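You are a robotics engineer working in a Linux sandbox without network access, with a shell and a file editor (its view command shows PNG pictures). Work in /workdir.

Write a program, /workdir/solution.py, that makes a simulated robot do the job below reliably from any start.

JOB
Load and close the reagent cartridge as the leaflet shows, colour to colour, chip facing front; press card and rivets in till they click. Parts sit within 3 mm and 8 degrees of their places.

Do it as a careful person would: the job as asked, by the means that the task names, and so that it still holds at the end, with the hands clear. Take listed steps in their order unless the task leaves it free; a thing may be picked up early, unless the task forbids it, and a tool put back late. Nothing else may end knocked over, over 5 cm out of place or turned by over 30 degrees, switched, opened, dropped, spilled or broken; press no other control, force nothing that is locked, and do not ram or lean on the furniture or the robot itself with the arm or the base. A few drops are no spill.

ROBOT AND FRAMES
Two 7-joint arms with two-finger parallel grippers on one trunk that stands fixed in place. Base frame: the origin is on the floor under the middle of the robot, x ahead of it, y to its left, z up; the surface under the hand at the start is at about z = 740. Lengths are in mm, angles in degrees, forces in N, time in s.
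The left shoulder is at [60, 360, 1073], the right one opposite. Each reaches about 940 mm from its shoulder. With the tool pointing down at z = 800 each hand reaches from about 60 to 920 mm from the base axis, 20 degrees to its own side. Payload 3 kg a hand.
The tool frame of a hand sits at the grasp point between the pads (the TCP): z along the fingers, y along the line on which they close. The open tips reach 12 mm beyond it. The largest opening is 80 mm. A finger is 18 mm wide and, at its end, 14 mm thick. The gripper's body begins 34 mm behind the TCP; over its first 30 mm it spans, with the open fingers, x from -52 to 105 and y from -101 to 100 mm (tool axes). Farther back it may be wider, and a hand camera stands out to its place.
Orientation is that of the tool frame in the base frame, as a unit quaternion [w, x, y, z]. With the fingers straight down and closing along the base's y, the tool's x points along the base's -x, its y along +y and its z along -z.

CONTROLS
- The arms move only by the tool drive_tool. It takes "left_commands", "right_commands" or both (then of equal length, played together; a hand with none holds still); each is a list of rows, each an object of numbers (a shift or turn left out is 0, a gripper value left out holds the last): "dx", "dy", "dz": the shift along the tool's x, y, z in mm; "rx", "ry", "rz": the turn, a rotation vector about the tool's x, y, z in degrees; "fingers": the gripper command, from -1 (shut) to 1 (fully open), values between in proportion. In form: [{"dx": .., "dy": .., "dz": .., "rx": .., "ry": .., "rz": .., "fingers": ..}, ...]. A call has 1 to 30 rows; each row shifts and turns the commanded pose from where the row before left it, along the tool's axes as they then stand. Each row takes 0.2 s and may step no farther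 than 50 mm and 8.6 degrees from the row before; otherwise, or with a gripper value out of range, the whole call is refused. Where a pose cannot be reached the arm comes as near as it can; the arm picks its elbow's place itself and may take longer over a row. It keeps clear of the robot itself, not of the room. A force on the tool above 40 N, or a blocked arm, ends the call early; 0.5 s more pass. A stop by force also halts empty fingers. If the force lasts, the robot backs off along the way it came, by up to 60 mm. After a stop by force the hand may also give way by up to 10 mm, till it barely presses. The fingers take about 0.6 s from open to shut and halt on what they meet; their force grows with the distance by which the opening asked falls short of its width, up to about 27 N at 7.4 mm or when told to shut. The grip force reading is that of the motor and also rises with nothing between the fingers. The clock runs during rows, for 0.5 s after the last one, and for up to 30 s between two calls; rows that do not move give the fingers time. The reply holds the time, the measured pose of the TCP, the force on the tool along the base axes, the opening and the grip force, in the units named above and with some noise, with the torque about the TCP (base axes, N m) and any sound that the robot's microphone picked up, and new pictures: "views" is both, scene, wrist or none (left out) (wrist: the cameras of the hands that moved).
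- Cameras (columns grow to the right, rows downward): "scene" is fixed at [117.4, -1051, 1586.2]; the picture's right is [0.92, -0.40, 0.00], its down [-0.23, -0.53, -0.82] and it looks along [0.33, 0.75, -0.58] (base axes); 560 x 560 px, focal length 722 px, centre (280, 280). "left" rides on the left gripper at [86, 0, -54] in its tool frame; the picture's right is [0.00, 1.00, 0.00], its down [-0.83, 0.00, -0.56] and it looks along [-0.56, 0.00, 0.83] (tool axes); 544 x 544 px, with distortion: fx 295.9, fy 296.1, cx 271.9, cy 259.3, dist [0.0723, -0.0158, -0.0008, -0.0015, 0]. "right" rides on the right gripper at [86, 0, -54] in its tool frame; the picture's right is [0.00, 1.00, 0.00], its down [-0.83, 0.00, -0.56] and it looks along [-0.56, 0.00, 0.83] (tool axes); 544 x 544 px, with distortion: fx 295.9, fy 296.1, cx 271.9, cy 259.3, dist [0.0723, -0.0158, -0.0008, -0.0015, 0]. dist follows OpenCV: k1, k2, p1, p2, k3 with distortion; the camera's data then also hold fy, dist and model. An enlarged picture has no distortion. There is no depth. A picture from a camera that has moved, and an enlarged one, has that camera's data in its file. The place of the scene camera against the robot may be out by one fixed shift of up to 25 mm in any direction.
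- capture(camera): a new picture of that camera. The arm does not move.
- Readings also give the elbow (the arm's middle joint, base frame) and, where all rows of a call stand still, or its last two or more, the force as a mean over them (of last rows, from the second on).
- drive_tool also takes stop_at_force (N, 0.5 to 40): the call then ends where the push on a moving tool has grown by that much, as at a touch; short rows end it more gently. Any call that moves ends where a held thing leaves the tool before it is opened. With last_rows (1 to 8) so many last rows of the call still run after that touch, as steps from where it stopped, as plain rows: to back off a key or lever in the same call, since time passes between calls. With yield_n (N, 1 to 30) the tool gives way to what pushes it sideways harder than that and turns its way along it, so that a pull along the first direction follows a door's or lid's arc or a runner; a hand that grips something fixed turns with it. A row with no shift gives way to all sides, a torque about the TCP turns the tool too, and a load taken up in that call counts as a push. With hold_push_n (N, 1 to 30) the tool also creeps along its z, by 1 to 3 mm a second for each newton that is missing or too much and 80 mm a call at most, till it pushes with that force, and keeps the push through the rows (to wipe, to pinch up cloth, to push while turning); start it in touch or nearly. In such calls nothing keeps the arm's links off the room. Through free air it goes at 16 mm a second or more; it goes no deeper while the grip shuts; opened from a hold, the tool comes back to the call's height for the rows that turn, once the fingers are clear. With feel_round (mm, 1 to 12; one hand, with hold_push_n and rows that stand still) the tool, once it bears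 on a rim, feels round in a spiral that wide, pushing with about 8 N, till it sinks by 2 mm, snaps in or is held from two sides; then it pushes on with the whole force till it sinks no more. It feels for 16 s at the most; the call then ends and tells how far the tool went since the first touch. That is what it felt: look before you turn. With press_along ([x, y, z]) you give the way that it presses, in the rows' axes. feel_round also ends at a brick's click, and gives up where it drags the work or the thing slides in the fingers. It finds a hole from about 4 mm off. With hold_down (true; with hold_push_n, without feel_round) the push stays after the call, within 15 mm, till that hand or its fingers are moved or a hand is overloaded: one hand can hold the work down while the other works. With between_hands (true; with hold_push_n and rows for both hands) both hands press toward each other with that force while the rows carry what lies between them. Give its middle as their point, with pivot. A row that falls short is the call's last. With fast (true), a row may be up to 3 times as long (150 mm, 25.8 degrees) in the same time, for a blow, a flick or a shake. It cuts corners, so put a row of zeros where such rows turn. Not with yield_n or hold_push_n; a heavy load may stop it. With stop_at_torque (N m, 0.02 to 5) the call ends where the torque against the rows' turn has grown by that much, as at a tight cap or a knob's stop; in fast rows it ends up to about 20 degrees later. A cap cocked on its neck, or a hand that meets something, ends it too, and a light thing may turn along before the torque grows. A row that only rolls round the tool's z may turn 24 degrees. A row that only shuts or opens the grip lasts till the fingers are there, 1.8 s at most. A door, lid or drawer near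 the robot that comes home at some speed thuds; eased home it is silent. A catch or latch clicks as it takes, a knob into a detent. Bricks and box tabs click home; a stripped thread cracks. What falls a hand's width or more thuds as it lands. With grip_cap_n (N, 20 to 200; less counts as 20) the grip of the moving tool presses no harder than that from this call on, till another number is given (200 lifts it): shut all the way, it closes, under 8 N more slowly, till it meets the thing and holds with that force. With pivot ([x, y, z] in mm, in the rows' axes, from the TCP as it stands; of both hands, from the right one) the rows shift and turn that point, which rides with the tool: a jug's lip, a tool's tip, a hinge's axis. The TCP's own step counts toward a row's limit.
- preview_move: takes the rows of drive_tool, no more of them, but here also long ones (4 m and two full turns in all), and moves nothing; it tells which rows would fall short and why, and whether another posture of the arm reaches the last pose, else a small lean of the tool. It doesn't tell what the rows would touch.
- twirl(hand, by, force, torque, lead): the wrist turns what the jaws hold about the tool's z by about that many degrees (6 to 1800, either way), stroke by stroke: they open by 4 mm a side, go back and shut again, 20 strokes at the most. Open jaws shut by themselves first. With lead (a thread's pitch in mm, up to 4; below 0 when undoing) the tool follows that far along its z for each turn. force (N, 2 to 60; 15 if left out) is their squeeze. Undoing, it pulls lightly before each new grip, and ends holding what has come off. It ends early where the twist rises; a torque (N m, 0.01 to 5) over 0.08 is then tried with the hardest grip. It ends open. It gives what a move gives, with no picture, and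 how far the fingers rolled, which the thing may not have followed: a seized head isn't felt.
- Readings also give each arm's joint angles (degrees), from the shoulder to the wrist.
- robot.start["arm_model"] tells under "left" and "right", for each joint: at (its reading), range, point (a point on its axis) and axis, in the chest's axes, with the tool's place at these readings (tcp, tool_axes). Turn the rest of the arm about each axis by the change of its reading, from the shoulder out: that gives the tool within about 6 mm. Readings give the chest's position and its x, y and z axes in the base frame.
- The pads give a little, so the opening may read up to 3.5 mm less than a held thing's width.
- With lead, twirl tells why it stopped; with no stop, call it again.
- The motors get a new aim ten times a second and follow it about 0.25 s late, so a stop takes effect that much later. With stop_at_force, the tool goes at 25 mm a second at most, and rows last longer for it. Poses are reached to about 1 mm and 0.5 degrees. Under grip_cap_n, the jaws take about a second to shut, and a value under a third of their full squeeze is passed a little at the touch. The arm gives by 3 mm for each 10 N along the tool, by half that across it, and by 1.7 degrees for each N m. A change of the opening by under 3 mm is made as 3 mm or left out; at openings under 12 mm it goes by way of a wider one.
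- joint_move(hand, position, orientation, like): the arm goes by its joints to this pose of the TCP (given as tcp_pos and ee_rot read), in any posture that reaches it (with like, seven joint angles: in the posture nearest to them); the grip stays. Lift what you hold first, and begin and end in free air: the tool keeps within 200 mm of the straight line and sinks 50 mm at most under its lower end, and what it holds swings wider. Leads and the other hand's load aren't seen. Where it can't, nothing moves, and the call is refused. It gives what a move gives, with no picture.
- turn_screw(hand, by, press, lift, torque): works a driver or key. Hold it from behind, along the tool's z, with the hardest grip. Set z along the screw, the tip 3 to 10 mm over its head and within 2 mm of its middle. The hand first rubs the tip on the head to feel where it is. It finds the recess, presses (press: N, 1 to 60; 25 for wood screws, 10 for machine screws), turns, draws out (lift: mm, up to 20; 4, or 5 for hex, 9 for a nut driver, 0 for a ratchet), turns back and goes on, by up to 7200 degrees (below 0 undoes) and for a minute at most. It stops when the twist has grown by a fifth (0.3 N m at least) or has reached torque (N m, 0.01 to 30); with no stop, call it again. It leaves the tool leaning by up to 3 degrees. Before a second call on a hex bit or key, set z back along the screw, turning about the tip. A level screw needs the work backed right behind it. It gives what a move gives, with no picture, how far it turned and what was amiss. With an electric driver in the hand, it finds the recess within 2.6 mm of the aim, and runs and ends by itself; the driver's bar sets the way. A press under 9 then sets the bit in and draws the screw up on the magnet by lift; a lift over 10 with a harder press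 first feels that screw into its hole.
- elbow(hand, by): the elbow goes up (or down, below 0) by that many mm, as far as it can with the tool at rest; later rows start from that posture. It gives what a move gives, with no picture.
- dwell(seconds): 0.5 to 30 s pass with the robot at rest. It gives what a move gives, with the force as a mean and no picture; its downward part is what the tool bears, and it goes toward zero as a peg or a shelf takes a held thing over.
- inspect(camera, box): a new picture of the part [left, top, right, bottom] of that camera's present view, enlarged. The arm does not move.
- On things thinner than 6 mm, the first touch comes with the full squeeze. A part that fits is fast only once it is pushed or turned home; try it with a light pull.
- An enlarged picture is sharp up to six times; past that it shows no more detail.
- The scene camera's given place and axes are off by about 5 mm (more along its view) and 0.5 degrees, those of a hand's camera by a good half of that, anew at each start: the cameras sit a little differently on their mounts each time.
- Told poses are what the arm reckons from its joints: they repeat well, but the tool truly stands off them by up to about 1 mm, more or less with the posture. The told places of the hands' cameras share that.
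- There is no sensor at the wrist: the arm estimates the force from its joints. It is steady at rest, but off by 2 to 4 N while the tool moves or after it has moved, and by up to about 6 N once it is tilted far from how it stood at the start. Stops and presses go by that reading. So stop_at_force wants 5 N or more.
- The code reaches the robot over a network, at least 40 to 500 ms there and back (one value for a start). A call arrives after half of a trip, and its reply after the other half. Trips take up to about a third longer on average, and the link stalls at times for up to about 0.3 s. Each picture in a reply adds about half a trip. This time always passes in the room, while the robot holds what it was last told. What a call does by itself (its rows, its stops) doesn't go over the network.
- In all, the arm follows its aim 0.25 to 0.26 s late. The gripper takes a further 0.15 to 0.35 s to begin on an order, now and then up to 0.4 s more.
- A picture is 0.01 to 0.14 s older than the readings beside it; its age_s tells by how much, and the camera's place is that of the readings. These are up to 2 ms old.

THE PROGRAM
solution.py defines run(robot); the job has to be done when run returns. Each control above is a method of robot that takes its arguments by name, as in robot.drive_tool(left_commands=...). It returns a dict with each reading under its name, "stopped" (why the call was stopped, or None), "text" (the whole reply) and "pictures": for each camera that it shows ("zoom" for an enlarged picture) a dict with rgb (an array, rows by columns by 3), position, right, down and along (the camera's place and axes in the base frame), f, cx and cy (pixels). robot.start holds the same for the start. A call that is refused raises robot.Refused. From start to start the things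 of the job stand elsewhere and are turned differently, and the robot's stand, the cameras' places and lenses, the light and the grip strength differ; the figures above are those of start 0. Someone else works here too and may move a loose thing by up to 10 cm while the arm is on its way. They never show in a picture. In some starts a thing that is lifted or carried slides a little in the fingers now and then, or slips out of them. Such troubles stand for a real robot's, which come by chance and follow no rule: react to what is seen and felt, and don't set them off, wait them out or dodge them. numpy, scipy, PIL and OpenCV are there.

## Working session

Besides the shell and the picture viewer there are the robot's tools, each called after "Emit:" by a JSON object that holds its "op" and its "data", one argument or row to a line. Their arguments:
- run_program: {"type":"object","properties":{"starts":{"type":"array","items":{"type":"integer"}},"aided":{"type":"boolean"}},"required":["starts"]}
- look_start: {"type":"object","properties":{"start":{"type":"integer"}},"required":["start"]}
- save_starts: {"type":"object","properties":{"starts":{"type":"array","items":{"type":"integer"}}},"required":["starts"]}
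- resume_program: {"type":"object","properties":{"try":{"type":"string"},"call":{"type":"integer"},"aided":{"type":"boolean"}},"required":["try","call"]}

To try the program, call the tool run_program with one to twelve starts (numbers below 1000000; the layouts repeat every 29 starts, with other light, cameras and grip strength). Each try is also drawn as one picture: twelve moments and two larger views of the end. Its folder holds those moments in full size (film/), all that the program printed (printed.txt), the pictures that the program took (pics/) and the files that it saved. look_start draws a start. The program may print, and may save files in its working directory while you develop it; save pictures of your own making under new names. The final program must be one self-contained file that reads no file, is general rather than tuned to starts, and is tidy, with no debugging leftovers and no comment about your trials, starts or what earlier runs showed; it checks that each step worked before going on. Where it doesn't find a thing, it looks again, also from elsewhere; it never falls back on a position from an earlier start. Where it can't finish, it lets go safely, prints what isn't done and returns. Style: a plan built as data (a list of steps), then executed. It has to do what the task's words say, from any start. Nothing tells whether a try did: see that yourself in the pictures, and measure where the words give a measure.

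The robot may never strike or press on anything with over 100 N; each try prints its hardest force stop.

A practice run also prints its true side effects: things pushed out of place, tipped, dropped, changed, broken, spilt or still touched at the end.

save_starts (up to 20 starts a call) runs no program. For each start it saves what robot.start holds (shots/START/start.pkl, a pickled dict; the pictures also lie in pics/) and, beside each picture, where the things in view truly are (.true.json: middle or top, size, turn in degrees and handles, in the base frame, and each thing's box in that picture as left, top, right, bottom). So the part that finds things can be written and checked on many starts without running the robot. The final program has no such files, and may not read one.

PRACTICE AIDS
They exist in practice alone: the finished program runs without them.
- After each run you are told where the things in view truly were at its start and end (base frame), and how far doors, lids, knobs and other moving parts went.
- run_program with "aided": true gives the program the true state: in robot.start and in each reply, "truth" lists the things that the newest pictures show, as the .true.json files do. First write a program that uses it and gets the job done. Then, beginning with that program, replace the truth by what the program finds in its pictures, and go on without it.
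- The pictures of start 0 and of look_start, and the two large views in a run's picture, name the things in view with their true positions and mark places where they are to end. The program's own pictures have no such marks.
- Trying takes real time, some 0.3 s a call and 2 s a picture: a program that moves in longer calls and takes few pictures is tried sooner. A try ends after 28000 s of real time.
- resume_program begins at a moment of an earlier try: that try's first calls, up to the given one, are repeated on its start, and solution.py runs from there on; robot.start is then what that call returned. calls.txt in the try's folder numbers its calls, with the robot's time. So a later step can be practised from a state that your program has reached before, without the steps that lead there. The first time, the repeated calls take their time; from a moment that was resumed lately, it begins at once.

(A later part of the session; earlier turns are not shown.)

```bash
cd /workdir && cat src/j_plan.py src/k_handle.py
```

```text
# ---------------------------------------------------------------- choosing grips

HOVER = 65.0         # how far above its grip the hand waits and looks


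@dataclass
class Move:
    """One hand takes a part at the start pose and lets go of it at the goal (poses of the part, base axes)."""
    cost: float
    part: Part
    arm: Arm
    grip: Grip
    start: np.ndarray
    goal: np.ndarray
    seats: bool = False
    drags: bool = False
    held: np.ndarray = None      # the tool's pose in the part's axes, as last measured


def alike(kind, matrix):
    """The poses in which the part looks as it does in this one."""
    first = 0 if kind.symmetry or abs(matrix[2, 2]) > 0.999 else heading(matrix[2, :2])
    return np.array([matrix @ turn("z", first + spin) for spin in range(0, 360, kind.symmetry or 15)])


def grounded(bench, part):
    """The part's pose with the small error of its measured height taken out."""
    local = inv(bench.frame) @ part.pose
    points = moved(local, part.shape.skin)
    height = min(TABLE.clearance(points).min(), MAT.clearance(points).min())
    for holder in [*part.kind.holders, part.seat]:
        if gap(holder, local)[0] < 4:
            height = local[2, 3] - holder[2, 3]
    return raised(part.pose, -height) if -6 < height < 2.5 else part.pose


def least_opening(hold, tools):
    """How far the fingers must open to come straight down round the part."""
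    return hold.width + 5 + 45 * abs(tools[..., 2, 1]).max()


def holds(bench, poses, choices, obstacles):
    """For each choice of (arm, grip) that fits any of the part's poses among the obstacles: the cost with each."""
    tightness = {}
    for hold in dict.fromkeys(hold for _, hold in choices):
        tools = poses @ hold.tool
        level = (tools[:, 2, 2] < -0.25) & (abs(tools[:, 2, 1]) < 0.24)
        tightness[hold] = np.where(level, 3 * abs(tools[:, 2, 1]), np.inf)
        if level.any():
            points, needs = hand_skin(least_opening(hold, tools[level]))
            tightness[hold][level] += crowding(carried(tools[level], points), needs, obstacles)
    found = {}
    for arm in bench.hands:
        own = [hold for other, hold in choices if other is arm]
        costs = np.reshape([tightness[hold] for hold in own], (len(own), len(poses)))
        fits = np.isfinite(costs)
        if fits.any():
            tools = np.array([poses @ hold.tool for hold in own])[fits]
            costs[fits] += bench.effort(arm, np.r_[tools, raised(tools, HOVER)], obstacles).reshape(2, -1).max(0)
            found.update({(arm, hold): row for hold, row in zip(own, costs) if np.isfinite(row).any()})
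    return found


def best_of(found, poses):
    """For each choice, its least cost and the pose that goes with it."""
    return {choice: (costs.min(), poses[costs.argmin()]) for choice, costs in found.items()}


def joined(part, starts, goals, **more):
    """The cheapest move with a choice that fits at both ends, or None."""
    return cheapest(Move(starts[arm, hold][0] + cost + hold.penalty + 0.4 * arm.parked, part, arm, hold,
                         starts[arm, hold][1], goal, **more)
                    for (arm, hold), (cost, goal) in goals.items() if (arm, hold) in starts)


def cheapest(moves):
    return min(filter(None, moves), key=lambda move: move.cost, default=None)


def free_spots(bench, part):
    """A few points far apart on which the part can be set down with room about it."""
    grid = np.array(list(itertools.product(range(-440, 441, 20), range(-200, 61, 20), [-100.0])))
    points = moved(bench.frame, grid)
    room = np.min([solid.clearance(points) for solid in bench.obstacles(part) if solid.high[2] > bench.frame[2, 3] + 2], 0)
    inward = -MAT.clearance(grid)
    room[abs(inward) < part.shape.radius + 12] = 0
    points[:, 2] = bench.frame[2, 3] - MAT_THICKNESS * (inward < 0)
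    merit, spots = np.minimum(room, 90) + 15 * (inward > 0), []
    while len(spots) < 7 and room.max() > part.shape.radius + 15:
        spots.append(points[np.where(room > part.shape.radius + 15, merit, -1).argmax()])
        room[norm(points - spots[-1], axis=1) < 120] = 0
    return spots


def halts(bench, part):
    """The places where the part can be left on its way: the poses that it may have there, and what that costs."""
    kind = part.kind
    turns = np.array([turn("z", yaw) for yaw in range(0, 360, 20)])
    places = [(pose(spot) @ turns @ resting(part.shape, stance), 3 + norm(spot - bench.frame[:3, 3]) / 300)
              for spot in free_spots(bench, part) for stance in kind.stances]
    empty = [bench.frame @ holder for holder in kind.holders
             if overlap(part.shape, bench.frame @ holder, bench.loose(part)) == 0]
    return places + [(alike(kind, holder), 4) for holder in empty if not kind.stances]


def plan_onward(bench, part, starts, may_seat=True):
    """The best move from those starts: into the seat, or else to a place from which the next grip leads there."""
    obstacles = bench.obstacles(part)
    poses = alike(part.kind, raised(bench.frame @ part.seat, part.kind.catch))
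    moves = [joined(part, starts, best_of(holds(bench, poses, starts, obstacles), poses), seats=True) if may_seat else None]
    if not moves[0] or moves[0].cost > 7:
        plain = [(arm, hold) for arm in bench.hands for hold in part.kind.grips if not hold.penalty]
        seats = best_of(holds(bench, poses, plain, obstacles), poses)
        for poses, cost in halts(bench, part):
            drops = holds(bench, poses, starts, obstacles)
            onward = np.full(len(poses), 15.0)
            if drops and poses[0, 2, 2] > -0.1:
                for choice, costs in holds(bench, poses, seats, obstacles).items():
                    onward = np.minimum(onward, costs + seats[choice][0])
            moves.append(joined(part, starts, best_of({key: row + cost + onward for key, row in drops.items()}, poses)))
    return cheapest(moves)


def starts_for(bench, part, *without):
    """The ways to take the part where it is, were those other parts gone."""
    poses = alike(part.kind, grounded(bench, part))
    choices = list(itertools.product(bench.hands, part.kind.grips))
    return best_of(holds(bench, poses, choices, bench.obstacles(*without)), poses)


def plan_move(bench, part, may_seat=True):
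    starts = starts_for(bench, part)
    return plan_onward(bench, part, starts, may_seat) if starts else None


def plan_room(bench, part):
    """A move that takes away a neighbour for which the fingers cannot get at the part."""
    near = [other for other in bench.parts if other is not part and other.pose is not None and not bench.is_seated(other)]
    near = sorted(near, key=lambda other: norm(other.middle - part.middle))[:5]
    for count in range(len(near) + 1):
        if starts_for(bench, part, *near[:count]):
            return next(filter(None, (plan_move(bench, other, may_seat=False) for other in near[:count][::-1])), None)
    return None


def plan_drag(bench, part):
    """A move that draws a lying part out of a tight place, with the shut fingertips on its top."""
    start, obstacles = alike(part.kind, grounded(bench, part))[0], bench.obstacles(part)
    if start[2, 2] > 0.5:
        return None
    points = moved(start, part.shape.skin)
    top = points[points[:, 2] > points[:, 2].max() - 1].mean(0)
    tips = [Grip(inv(start) @ pose(top + 12 * UP) @ turn("z", yaw) @ FINGERS_DOWN, 0) for yaw in range(0, 360, 20)]
    ways = np.concatenate([length * circle(16) for length in (16, 32, 50)])
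    free = np.isfinite(sum(crowding(points + share * ways[:, None], -1.5, obstacles) for share in (0.3, 0.6, 1)))
    ways = ways[free & (bench.local(top + 1.5 * ways)[:, 1] > -245)]
    if not len(ways):
        return None
    poses = np.array([pose(way) @ start for way in ways])
    onward = np.full(len(poses), 15.0)
    for (_, hold), costs in holds(bench, poses, list(itertools.product(bench.hands, part.kind.grips)), obstacles).items():
        onward = np.minimum(onward, costs + hold.penalty)
    starts = best_of(holds(bench, start[None], list(itertools.product(bench.hands, tips)), obstacles), start[None])
    costs = onward + norm(ways, axis=1) / 30
    goals = {choice: row + costs for choice, row in holds(bench, poses, starts, obstacles).items()}
    return joined(part, starts, best_of(goals, poses), drags=True)


def next_move(bench, parts):
    """A move that brings one of the parts on, the first if it is easy; failing that, one that makes room."""
    moves = []
    for part in parts:
        moves.append(plan_move(bench, part))
        if moves[-1] and moves[-1].cost < 5:
            return moves[-1]
    makeshifts = (plan(bench, part) for plan in (plan_room, plan_drag) for part in parts)
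    move = cheapest(moves) or next(filter(None, makeshifts), None)
    if move is None:
        raise Trouble(f"no grip fits on the {parts[0].name}")
    return move


# ---------------------------------------------------------------- handling the parts

def is_holding(arm, hold):
    return arm.opening == 0 and 0.4 * hold.width < arm.width < hold.width + 4


def open_round(bench, move, tool, most):
    """Open the fingers as wide as there is room for round the part, by that much more than the least at most."""
    openings = least_opening(move.grip, tool) + np.arange(0, most + 1, 3)
    obstacles = bench.obstacles()
    costs = [crowding(carried(tool[None], points), needs, obstacles)[0] for points, needs in map(hand_skin, openings)]
    move.arm.set_opening(openings[np.argmin(costs)])


def pick(bench, move):
    """Take the part, having made sure that it is still there."""
    part, arm, hold = move.part, move.arm, move.grip
    part.pose = move.start
    open_round(bench, move, part.pose @ hold.tool, 9)
    bench.travel(arm, raised(part.pose @ hold.tool, HOVER))
    if spot_check(bench, part, arm, spread([4, 4, 0.6], [1, 1, 5])) > 3.5:
        raise Trouble(f"the {part.name} has shifted")
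    move.start, move.held = part.pose, hold.tool
    tool = part.pose @ hold.tool
    arm.drive(raised(tool, HOVER - 10))
    if arm.feel(tool) > 2.5:
        part.lose()
        raise Trouble(f"the fingers met something on their way to the {part.name}")
    arm.set_opening(0)
    part.lose()
    arm.drive(raised(arm.aim, 30), step=12)
    if not is_holding(arm, hold):
        raise Trouble(f"the fingers are {arm.width:.0f} mm apart where the {part.name} should be between them")


def load_of(move):
    return moved(inv(move.held), move.part.shape.skin)


def measure_grip(move, picture):
    """The tool's pose in the axes of the part that it holds, as the picture shows it; None if it does not."""
    shape, tool = move.part.shape, picture.tool
    expected, pads = tool @ inv(move.held), moved(move.held, (0, 0, 3))

    def attempt(guess, shifts, turns):
        return fit(shape, guess, [picture], spread(shifts, turns, tool[:3, :3]), slack=0.05, pivot=pads)

    best = attempt(expected, [0.8, 0.3, 0.6], [0.6, 1, 0.6])
    shifted = norm(moved(best.pose, pads) - moved(expected, pads)) > 1.6
    if shifted or best.quality < 0.66:
        starts = [tool @ shift(z=slide) @ turn("y", swing) @ inv(move.held)
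                  for slide, swing in itertools.product((0, 6, 12), (0, -14, 14))]
        loose = max((attempt(start, [4, 0.5, 4], [1, 8, 1]) for start in starts), key=lambda result: result.quality)
        best = loose if loose.quality > best.quality + 0.1 * (not shifted) else best
    return inv(best.pose) @ tool if best.quality > 0.45 else None


def measure_seat(bench, move, picture):
    """Where the picture shows the seat; the arm's own reckoning of the cartridge counts as well."""
    part, arm = move.part, move.arm
    others = part.shape.at(picture.tool @ inv(move.held))
    shape, others = (BORES, others) if part.kind is RIVETS else (CARTRIDGE, others + bench.loose())
    result = fit(shape, arm.frame, [picture], spread([1.2, 1.2, 0.4], [0.1, 0.1, 0.25]), others, (2.5, 1.5, 0.7),
                 slack=0.05, pivot=part.seat[:3, 3])
    return (result.pose if result.found[0] > 0.55 else arm.frame) @ part.seat


def aim(bench, move):
    """Carry the part to above its goal and measure both; tells whether the grip is still as planned."""
    part, arm = move.part, move.arm
    foot = moved(move.goal, part.shape.corners)[:, 2].min()
    tool = raised(move.goal @ move.held, bench.point(0, 0, POST_TOP + 12)[2] - foot if move.seats else 30)
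    if move.seats:
        tool = pose(-36 * tool[:3, 2] * [1, 1, 0]) @ tool
    bench.travel(arm, tool, load_of(move))
    middle, goal = (moved(matrix, part.shape.centre) for matrix in (arm.pose @ inv(move.held), move.goal))
    picture = arm.picture(0.7 * middle + 0.3 * goal, part.shape.radius + 38)
    held = measure_grip(move, picture)
    if held is None:
        return not move.seats
    move.held = held
    if np.any(np.greater(gap(held, move.grip.tool), (2.5, 4))):
        move.grip = Grip(held, move.grip.width)
        return False
    if move.seats:
        poses = alike(part.kind, raised(measure_seat(bench, move, picture), part.kind.catch))
        move.goal = poses[(poses[:, :3, 0] @ move.goal[:3, 0]).argmax()]
    return True


def lower(bench, move):
    """Bring the part down to its goal, feeling for the hole if it meets a rim; tells whether it got there."""
    arm, tool = move.arm, move.goal @ move.held
    above = raised(tool, arm.aim[2, 3] - tool[2, 3])
    arm.drive(above, None)
    arm.feel(tool, step=2.5)
    if arm.pose[2, 3] - tool[2, 3] > 1.8 and (move.seats or not move.part.kind.stances):
        arm.press(10, rows=2, feel_round=4)
    if arm.pose[2, 3] - tool[2, 3] < (1.8 if move.seats else 3):
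        return True
    arm.rise(above[2, 3])
    return False


def push_in(arm, part):
    """Push till the part clicks, harder if need be."""
    for force in (16, 24, 30):
        if not part.clicked:
            arm.press(force)
            part.clicked = "snap" in arm.heard


def let_go(bench, move):
    """Open the fingers, draw them up, and see how the part stands."""
    part, arm = move.part, move.arm
    part.clicked = False
    if move.seats and part.kind is CARDS:
        push_in(arm, part)
    part.pose = arm.pose @ inv(move.held)
    open_round(bench, move, arm.pose, 3)
    arm.rise(arm.pose[2, 3] + HOVER)
    if move.seats:
        arm.drive(None)
        part.pose = raised(move.goal, -part.kind.catch * part.clicked)
        spot_check(bench, part, arm, spread([1, 1, 4], [2] * 3))
    else:
        part.lose()
        search(bench, [part])


def carry_out(bench, move):
    """Make a move. If the part will not go where it should, it is set down elsewhere."""
    bench.move = move
    pick(bench, move)
    for attempt in range(6):
        if aim(bench, move) and lower(bench, move):
            return let_go(bench, move)
        other = plan_onward(bench, move.part, {(move.arm, move.grip): (0, move.start)}, may_seat=attempt < 2)
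        if other is None or not is_holding(move.arm, move.grip):
            break
        move.goal, move.seats = other.goal, other.seats
    raise Trouble(f"the {move.part.name} did not go where it should")


def recover(bench):
    """Leave the hand empty and clear after a move went wrong; what it still holds goes back where it was."""
    move, bench.move = bench.move, None
    if move is None:
        return
    part, arm = move.part, move.arm
    if part.pose is None and move.held is not None and arm.opening == 0:
        if arm.width > 1.5:
            tool = move.start @ move.held
            with suppress(Trouble):
                bench.travel(arm, raised(tool, 40), load_of(move))
            arm.feel(raised(arm.aim, TABLE_HEIGHT - arm.aim[2, 3]), step=3)
            arm.set_opening(arm.width + 7)
        part.trace = arm.pose[:3, 3]
    arm.rise(max(arm.pose[2, 3] + 20, TABLE_HEIGHT + CRUISE_HEIGHT + 20))


def drag(bench, move):
    """Lay the shut fingertips lightly on the part and draw it along."""
    part, arm = move.part, move.arm
    bench.move, part.pose = move, move.start
    arm.set_opening(0)
    bench.travel(arm, raised(part.pose @ move.grip.tool, 50))
    if spot_check(bench, part, arm, spread([4, 4, 0.6], [1, 1, 5])) > 3.5:
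        raise Trouble(f"the {part.name} has shifted")
    arm.feel(raised(part.pose @ move.grip.tool, -2), force=6, step=2.5)
    way = move.goal[:3, 3] - move.start[:3, 3]
    arm.drive(None, None, pose(way) @ arm.aim, step=2.5, hold_push_n=7.0)
    arm.rise(arm.pose[2, 3] + 50)
    part.pose = move.goal
    part.lose()
    search(bench, [part])


def press_home(bench, part):
    """Press on the part's top with shut fingertips till it clicks."""
    tips = Grip(shift(z=part.shape.corners[:, 2].max() + 12) @ FINGERS_DOWN, 0)
    poses = np.array([bench.frame @ part.seat @ turn("z", spin) for spin in range(0, 360, 30)])
    found = best_of(holds(bench, poses, [(arm, tips) for arm in bench.hands], bench.obstacles(part)), poses)
    move = joined(part, found, found)
    if move is None:
        raise Trouble(f"no hand can press on the {part.name}")
    bench.move, arm = move, move.arm
    arm.set_opening(0)
    bench.travel(arm, raised(move.goal @ tips.tool, 50))
    spot_check(bench, part, arm, spread([2, 2, 2], [3] * 3))
    tool = pose(moved(part.pose, tips.tool[:3, 3]), arm.aim[:3, :3])
    arm.drive(raised(tool, 10))
    arm.feel(raised(tool, -2), step=2)
    push_in(arm, part)
    arm.rise(tool[2, 3] + 50)
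    arm.drive(None)
    part.pose = raised(part.pose, -bench.misfit(part)[1] * part.clicked)
    spot_check(bench, part, arm, spread([1, 1, 3], [2] * 3))
    part.clicked = part.clicked or bench.misfit(part)[1] < 0.8
```

```bash
cd /workdir && cat src/m_run.py tests/trace.py dev/build.py dev/sub.py dev/plan.py
```

```text
# ---------------------------------------------------------------- the job

def is_done(bench, part):
    return bench.is_seated(part) and (part.clicked or not part.kind.catch)


def awaits_click(bench, part):
    aside, above, turned_by = bench.misfit(part)
    return bool(part.kind.catch) and aside < 2.5 and above < part.kind.catch + 4 and turned_by < 9


def load(bench, *parts):
    """Bring the parts into their seats, going on from whatever is found after a mishap."""
    for _ in range(6 + 4 * len(parts)):
        try:
            search(bench, parts)
            left = [part for part in parts if part.pose is not None and not is_done(bench, part)]
            if not left:
                break
            unpressed = [part for part in left if awaits_click(bench, part)]
            if unpressed:
                press_home(bench, unpressed[0])
            else:
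                move = next_move(bench, left)
                (drag if move.drags else carry_out)(bench, move)
        except Trouble as trouble:
            print(f"Trying again: {trouble}.")
            recover(bench)
    for part in parts:
        if not is_done(bench, part):
            raise Trouble(f"the {part.name} is {'nowhere to be seen' if part.pose is None else 'not in its seat'}")


def check(bench, *parts):
    """Look the parts over, and put right those that are not in their seats."""
    inspect_seats(bench, parts)
    load(bench, *parts)


def clear_hands(bench):
    for arm in bench.arms:
        bench.park(arm)


TANK_NAMES = [f"{colour} tank" for colour in BAYS]
VIAL_NAMES = [f"{colour} vial" for colour in WELLS]
RIVET_NAMES = [f"{corner} rivet" for corner in POSTS]
PLAN = [
    ("find the cartridge", set_up, []),
    ("find the parts", survey, []),
    ("load the tanks", load, TANK_NAMES),
    ("load the back row of vials", load, VIAL_NAMES[:4]),
    ("load the front row of vials", load, VIAL_NAMES[4:]),
    ("press in the card and load the tube", load, ["chip card", "library tube"]),
    ("check the load", check, [*TANK_NAMES, *VIAL_NAMES, "chip card", "library tube"]),
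    ("put on the cover", load, ["cover"]),
    ("press in the rivets", load, RIVET_NAMES),
    ("check the cover and the rivets", check, ["cover", *RIVET_NAMES]),
    ("take the hands away", clear_hands, []),
]


def run(robot):
    parts = {part.name: part for part in make_parts()}
    bench = Bench(robot, list(parts.values()))
    for number, (title, action, names) in enumerate(PLAN):
        try:
            action(bench, *[parts[name] for name in names])
        except (Trouble, robot.Refused) as trouble:
            print(f"Stopped: {trouble}. Not done: {'; '.join(step[0] for step in PLAN[number:])}.")
            with suppress(Trouble, robot.Refused):
                recover(bench)
                clear_hands(bench)
            return
        print(f"Done: {title}.")
# dev tail: logs calls into trace.txt and fits into fits.pkl
import pickle as _pk, time as _t, functools as _ft
_LOG=open('trace.txt','w'); _FITS=open('fits.pkl','wb'); _S={'b':None,'n':0,'t0':_t.time(),'ctx':[]}
np.set_printoptions(precision=1,suppress=True,linewidth=200)
def _log(*a): print('%4d'%_S['n'],*a,file=_LOG,flush=True)
def _loc(T):
    b=_S['b']; return 'None' if T is None else '%s t%.1f'%(b.local(T[:3,3]),angle(T[:3,2],UP))
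def _wrap(name,after=None,before=None):
    f=globals()[name]
    @_ft.wraps(f)
    def g(*a,**k):
        if before: before(*a,**k)
        _S['ctx'].append(name)
        try: r=f(*a,**k)
        except Trouble as e: _log(name,'TROUBLE',e); raise
        finally: _S['ctx'].pop()
        if after: after(r,*a,**k)
        return r
    globals()[name]=g
_B=Bench.__init__
def _init(s,robot,parts):
    class R:
        def __getattr__(_,k):
            v=getattr(robot,k)
            if k in ('start','Refused'): return v
            def call(**kw):
                _S['n']+=1; r=v(**kw)
                if r.get('stopped') or r.get('heard') or 'hold_push_n' in kw:
                    h='left' if 'left_commands' in kw or kw.get('hand')=='left' else 'right'
                    _log('   .',_S['ctx'][-1:],{x:kw[x] for x in ('hold_push_n','feel_round') if x in kw},s.local(r[h+'_tcp_pos']) if s.frame is not None else '','F',r[h+'_force'],'w',r[h+'_grip_width'],(r.get('stopped') or '')[:150],r.get('heard') or '')
                return r
            return call
    _B(s,R(),parts); _S['b']=s
Bench.__init__=_init
def _pp(p): return dict(rgb=cv2.imencode('.jpg',p.rgb,[1,95])[1],told=p.told,f=p.f,middle=p.middle,cam=p.camera,tool=p.tool,opening=p.opening,arm=p.arm.name)
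_names={id(v):k for k,v in list(globals().items()) if isinstance(v,Shape)}
def _afit(r,shape,guess,pictures,prior,others=(),*a,**k):
    c=_S['ctx'][-1] if _S['ctx'] else ''
    if c in ('spot_check','measure_grip','measure_seat','inspect_seats'):
        d=pose_change(guess,r.pose,k.get('pivot',shape.centre)); A=pictures[0].tool[:3,:3] if c=='measure_grip' else _S['b'].frame[:3,:3]
        if c=='measure_grip': _S.setdefault('q',[]).append('%.2f'%r.quality); _S['best']=r
        if c=='measure_grip' and len(_S['q'])>1: return
        if c=='measure_grip': pass
        elif c!='inspect_seats' or r.quality<.6: _log('   fit',c,_names[id(shape)],'shown %.2f q %.2f'%(r.shown.sum(),r.found@r.shown/(r.shown.sum()+1e-6)),d[:3]@A,np.degrees(d[3:])@A)
        if c!='inspect_seats' or shape is CARTRIDGE: _pk.dump(dict(n=_S['n'],ctx=c,shape=_names[id(shape)],guess=guess,pose=r.pose,pics=[_pp(p) for p in pictures],others=[(o.corners,o.axes) for o in others if norm(o.centre-guess[:3,3])<o.radius+150],frame=_S['b'].frame),_FITS); _FITS.flush()
_wrap('fit',_afit)
def _amg(r,m,pic):
    d=np.zeros(6) if r is None else pose_change(inv(m.grip.tool),inv(r),moved(m.grip.tool,(0,0,3))); _log('   grip',m.part.name.split()[-1],'NONE' if r is None else '',d[:3],np.degrees(d[3:]),'q',*_S.pop('q'))
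_wrap('measure_grip',_amg)
for _n in ('spot_check','measure_seat','pick','aim','push_in','recover','search','review','scan'): _wrap(_n)
_wrap('calibrate',lambda r,arm,shape,*a:_log('calibrate',arm.name,_names[id(shape)],'%.2f'%r[1],r[0][:3,3],'%.2f'%heading(r[0][:,0]),arm.correction[:3,3]))
_wrap('find_leaflet',lambda r,*a:_log('leaflet',_loc(r)))
def _bfp(b,pics,levels): _S['miss']=[p for p in b.parts if p.pose is None]
_wrap('find_parts',lambda r,b,pics,levels:_log('find_parts',len(pics),'pics;',[(p.name,_loc(p.pose)) for p in _S['miss'] if len(_S['miss'])<6 or p.pose is None],'doubt',[p.name for p in r]),_bfp)
_wrap('examine',lambda r,*a,**k:_S['ctx'][-1:]==['make_sure'] and _log('   sure',[(round(x.evidence),round(x.quality,2)) for x in r]))
_wrap('make_sure'); _wrap('plan_onward',lambda r,b,p,st,**k:len(st)==1 and r and _S['ctx'][-1:]==['carry_out'] and _log('   replan','c%.1f'%r.cost,'SEAT' if r.seats else _loc(r.goal)))
_tl=lambda m,T:round(angle(-(T@m.grip.tool)[:3,2],UP))
_wrap('carry_out',None,lambda b,m:_log('MOVE',m.part.name,m.arm.name,'c%.1f'%m.cost,'grip',m.part.kind.grips.index(m.grip),'tilt',_tl(m,m.start),_tl(m,m.goal),'from',_loc(m.start),'SEAT' if m.seats else 'to '+_loc(m.goal),'(%ds)'%(_t.time()-_S['t0'])))
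_wrap('drag',None,lambda b,m:_log('DRAG',m.part.name,m.arm.name,'c%.1f'%m.cost,_loc(m.start),_loc(m.goal)))
_wrap('lower',lambda r,b,m:_log('   lower',r,'err',(m.arm.pose[:3,3]-(m.goal@m.held)[:3,3])@b.frame[:3,:3],'w',m.arm.width))
_wrap('let_go',lambda r,b,m:m.seats and _log('   misfit',b.misfit(m.part)))
_wrap('press_home',lambda r,b,p:_log('   misfit',b.misfit(p),p.clicked),lambda b,p:_log('PRESS',p.name))
_wrap('inspect_seats',lambda r,b,ps:_log('inspect',' '.join(str(b.misfit(p)) for p in ps)))
"build.py [tail.py]: concatenate src (and a dev tail) into solution.py"
import sys,glob
src=''.join(open(f).read() for f in sorted(glob.glob('/workdir/src/*.py')))
for t in sys.argv[1:]: src+='\n\n'+open(t).read()
open('/workdir/solution.py','w').write(src); compile(src,'s','exec'); print(len(src.splitlines()),'lines')
def sub(f,a,b):
    f='/workdir/src/'+f if '/' not in f else f
    s=open(f).read(); assert s.count(a)==1,(f,a,s.count(a)); open(f,'w').write(s.replace(a,b))
def swap(f,start,end,new):
    "replace from the text start up to (not including) the text end; end None = to the end of the file"
    f='/workdir/src/'+f; s=open(f).read(); assert s.count(start)==1,(f,start,s.count(start)); i=s.index(start); j=len(s) if end is None else s.index(end,i+1)
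    open(f,'w').write(s[:i]+new+s[j:])
exec(open('/workdir/dev/lib.py').read())
from multiprocessing import Pool
cv2.setNumThreads(1)
def desc(g):
    z=g.tool[:3,2]; return 'w%d l%d p%.1f'%(g.width,round(angle(-z,UP)),g.penalty)
def job(s):
    b,P=load_parts(s); t=time.time(); msg=[]
    for group in (b.parts[:3],b.parts[3:7],b.parts[7:11],b.parts[11:13],b.parts[13:14],b.parts[14:]):
        for n in range(12):
            left=[p for p in group if p.pose is not None and not b.is_seated(p)]
            if not left: break
            try: m=next_move(b,left)
            except Trouble as e: msg.append('!!'+str(e)); break
            for a in b.arms: a.parked=a is not m.arm
            if m.drags or m.cost>9.5 or m.seats and (m.cost>5 or m.part.kind is not RIVETS and m.grip is not m.part.kind.grips[0] and m.part.kind.symmetry!=360):
                tl=lambda T:round(angle(-(T@m.grip.tool)[:3,2],UP))
                msg.append('%s %s c%.1f %s t%d>%d %s'%(m.part.name,m.arm.name[0],m.cost,desc(m.grip),tl(m.start),tl(m.goal),'' if m.seats else b.local(m.goal[:3,3]).round()[:2]))
            m.part.pose=b.frame@m.part.seat if m.seats else m.goal
            if not m.seats and -.5<m.goal[2,2]<-.1: m.part.pose=pose(m.goal[:3,3]*[1,1,0]+[0,0,748 if MAT.clearance(b.local(m.goal[:3,3])*[1,1,0]-[0,0,50])<0 else 740])@turn('z',heading(m.goal[:3,2])+180)@resting(m.part.shape,ON_SIDE)
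        else: msg.append('!!loop')
    return '%d (%ds) '%(s,time.time()-t)+'; '.join(msg)
S=list(map(int,sys.argv[1:])) or [0,1,2,4,5,8,11,14,16,18,20,23,28]
with Pool(2) as pool:
    for r in pool.imap(job,S): print(r,flush=True)
```

```bash
cd /workdir && python3 dev/build.py tests/trace.py && ls runs | tail -3
```

```text
1941 lines
013_start5
013_start8
014_start0
```

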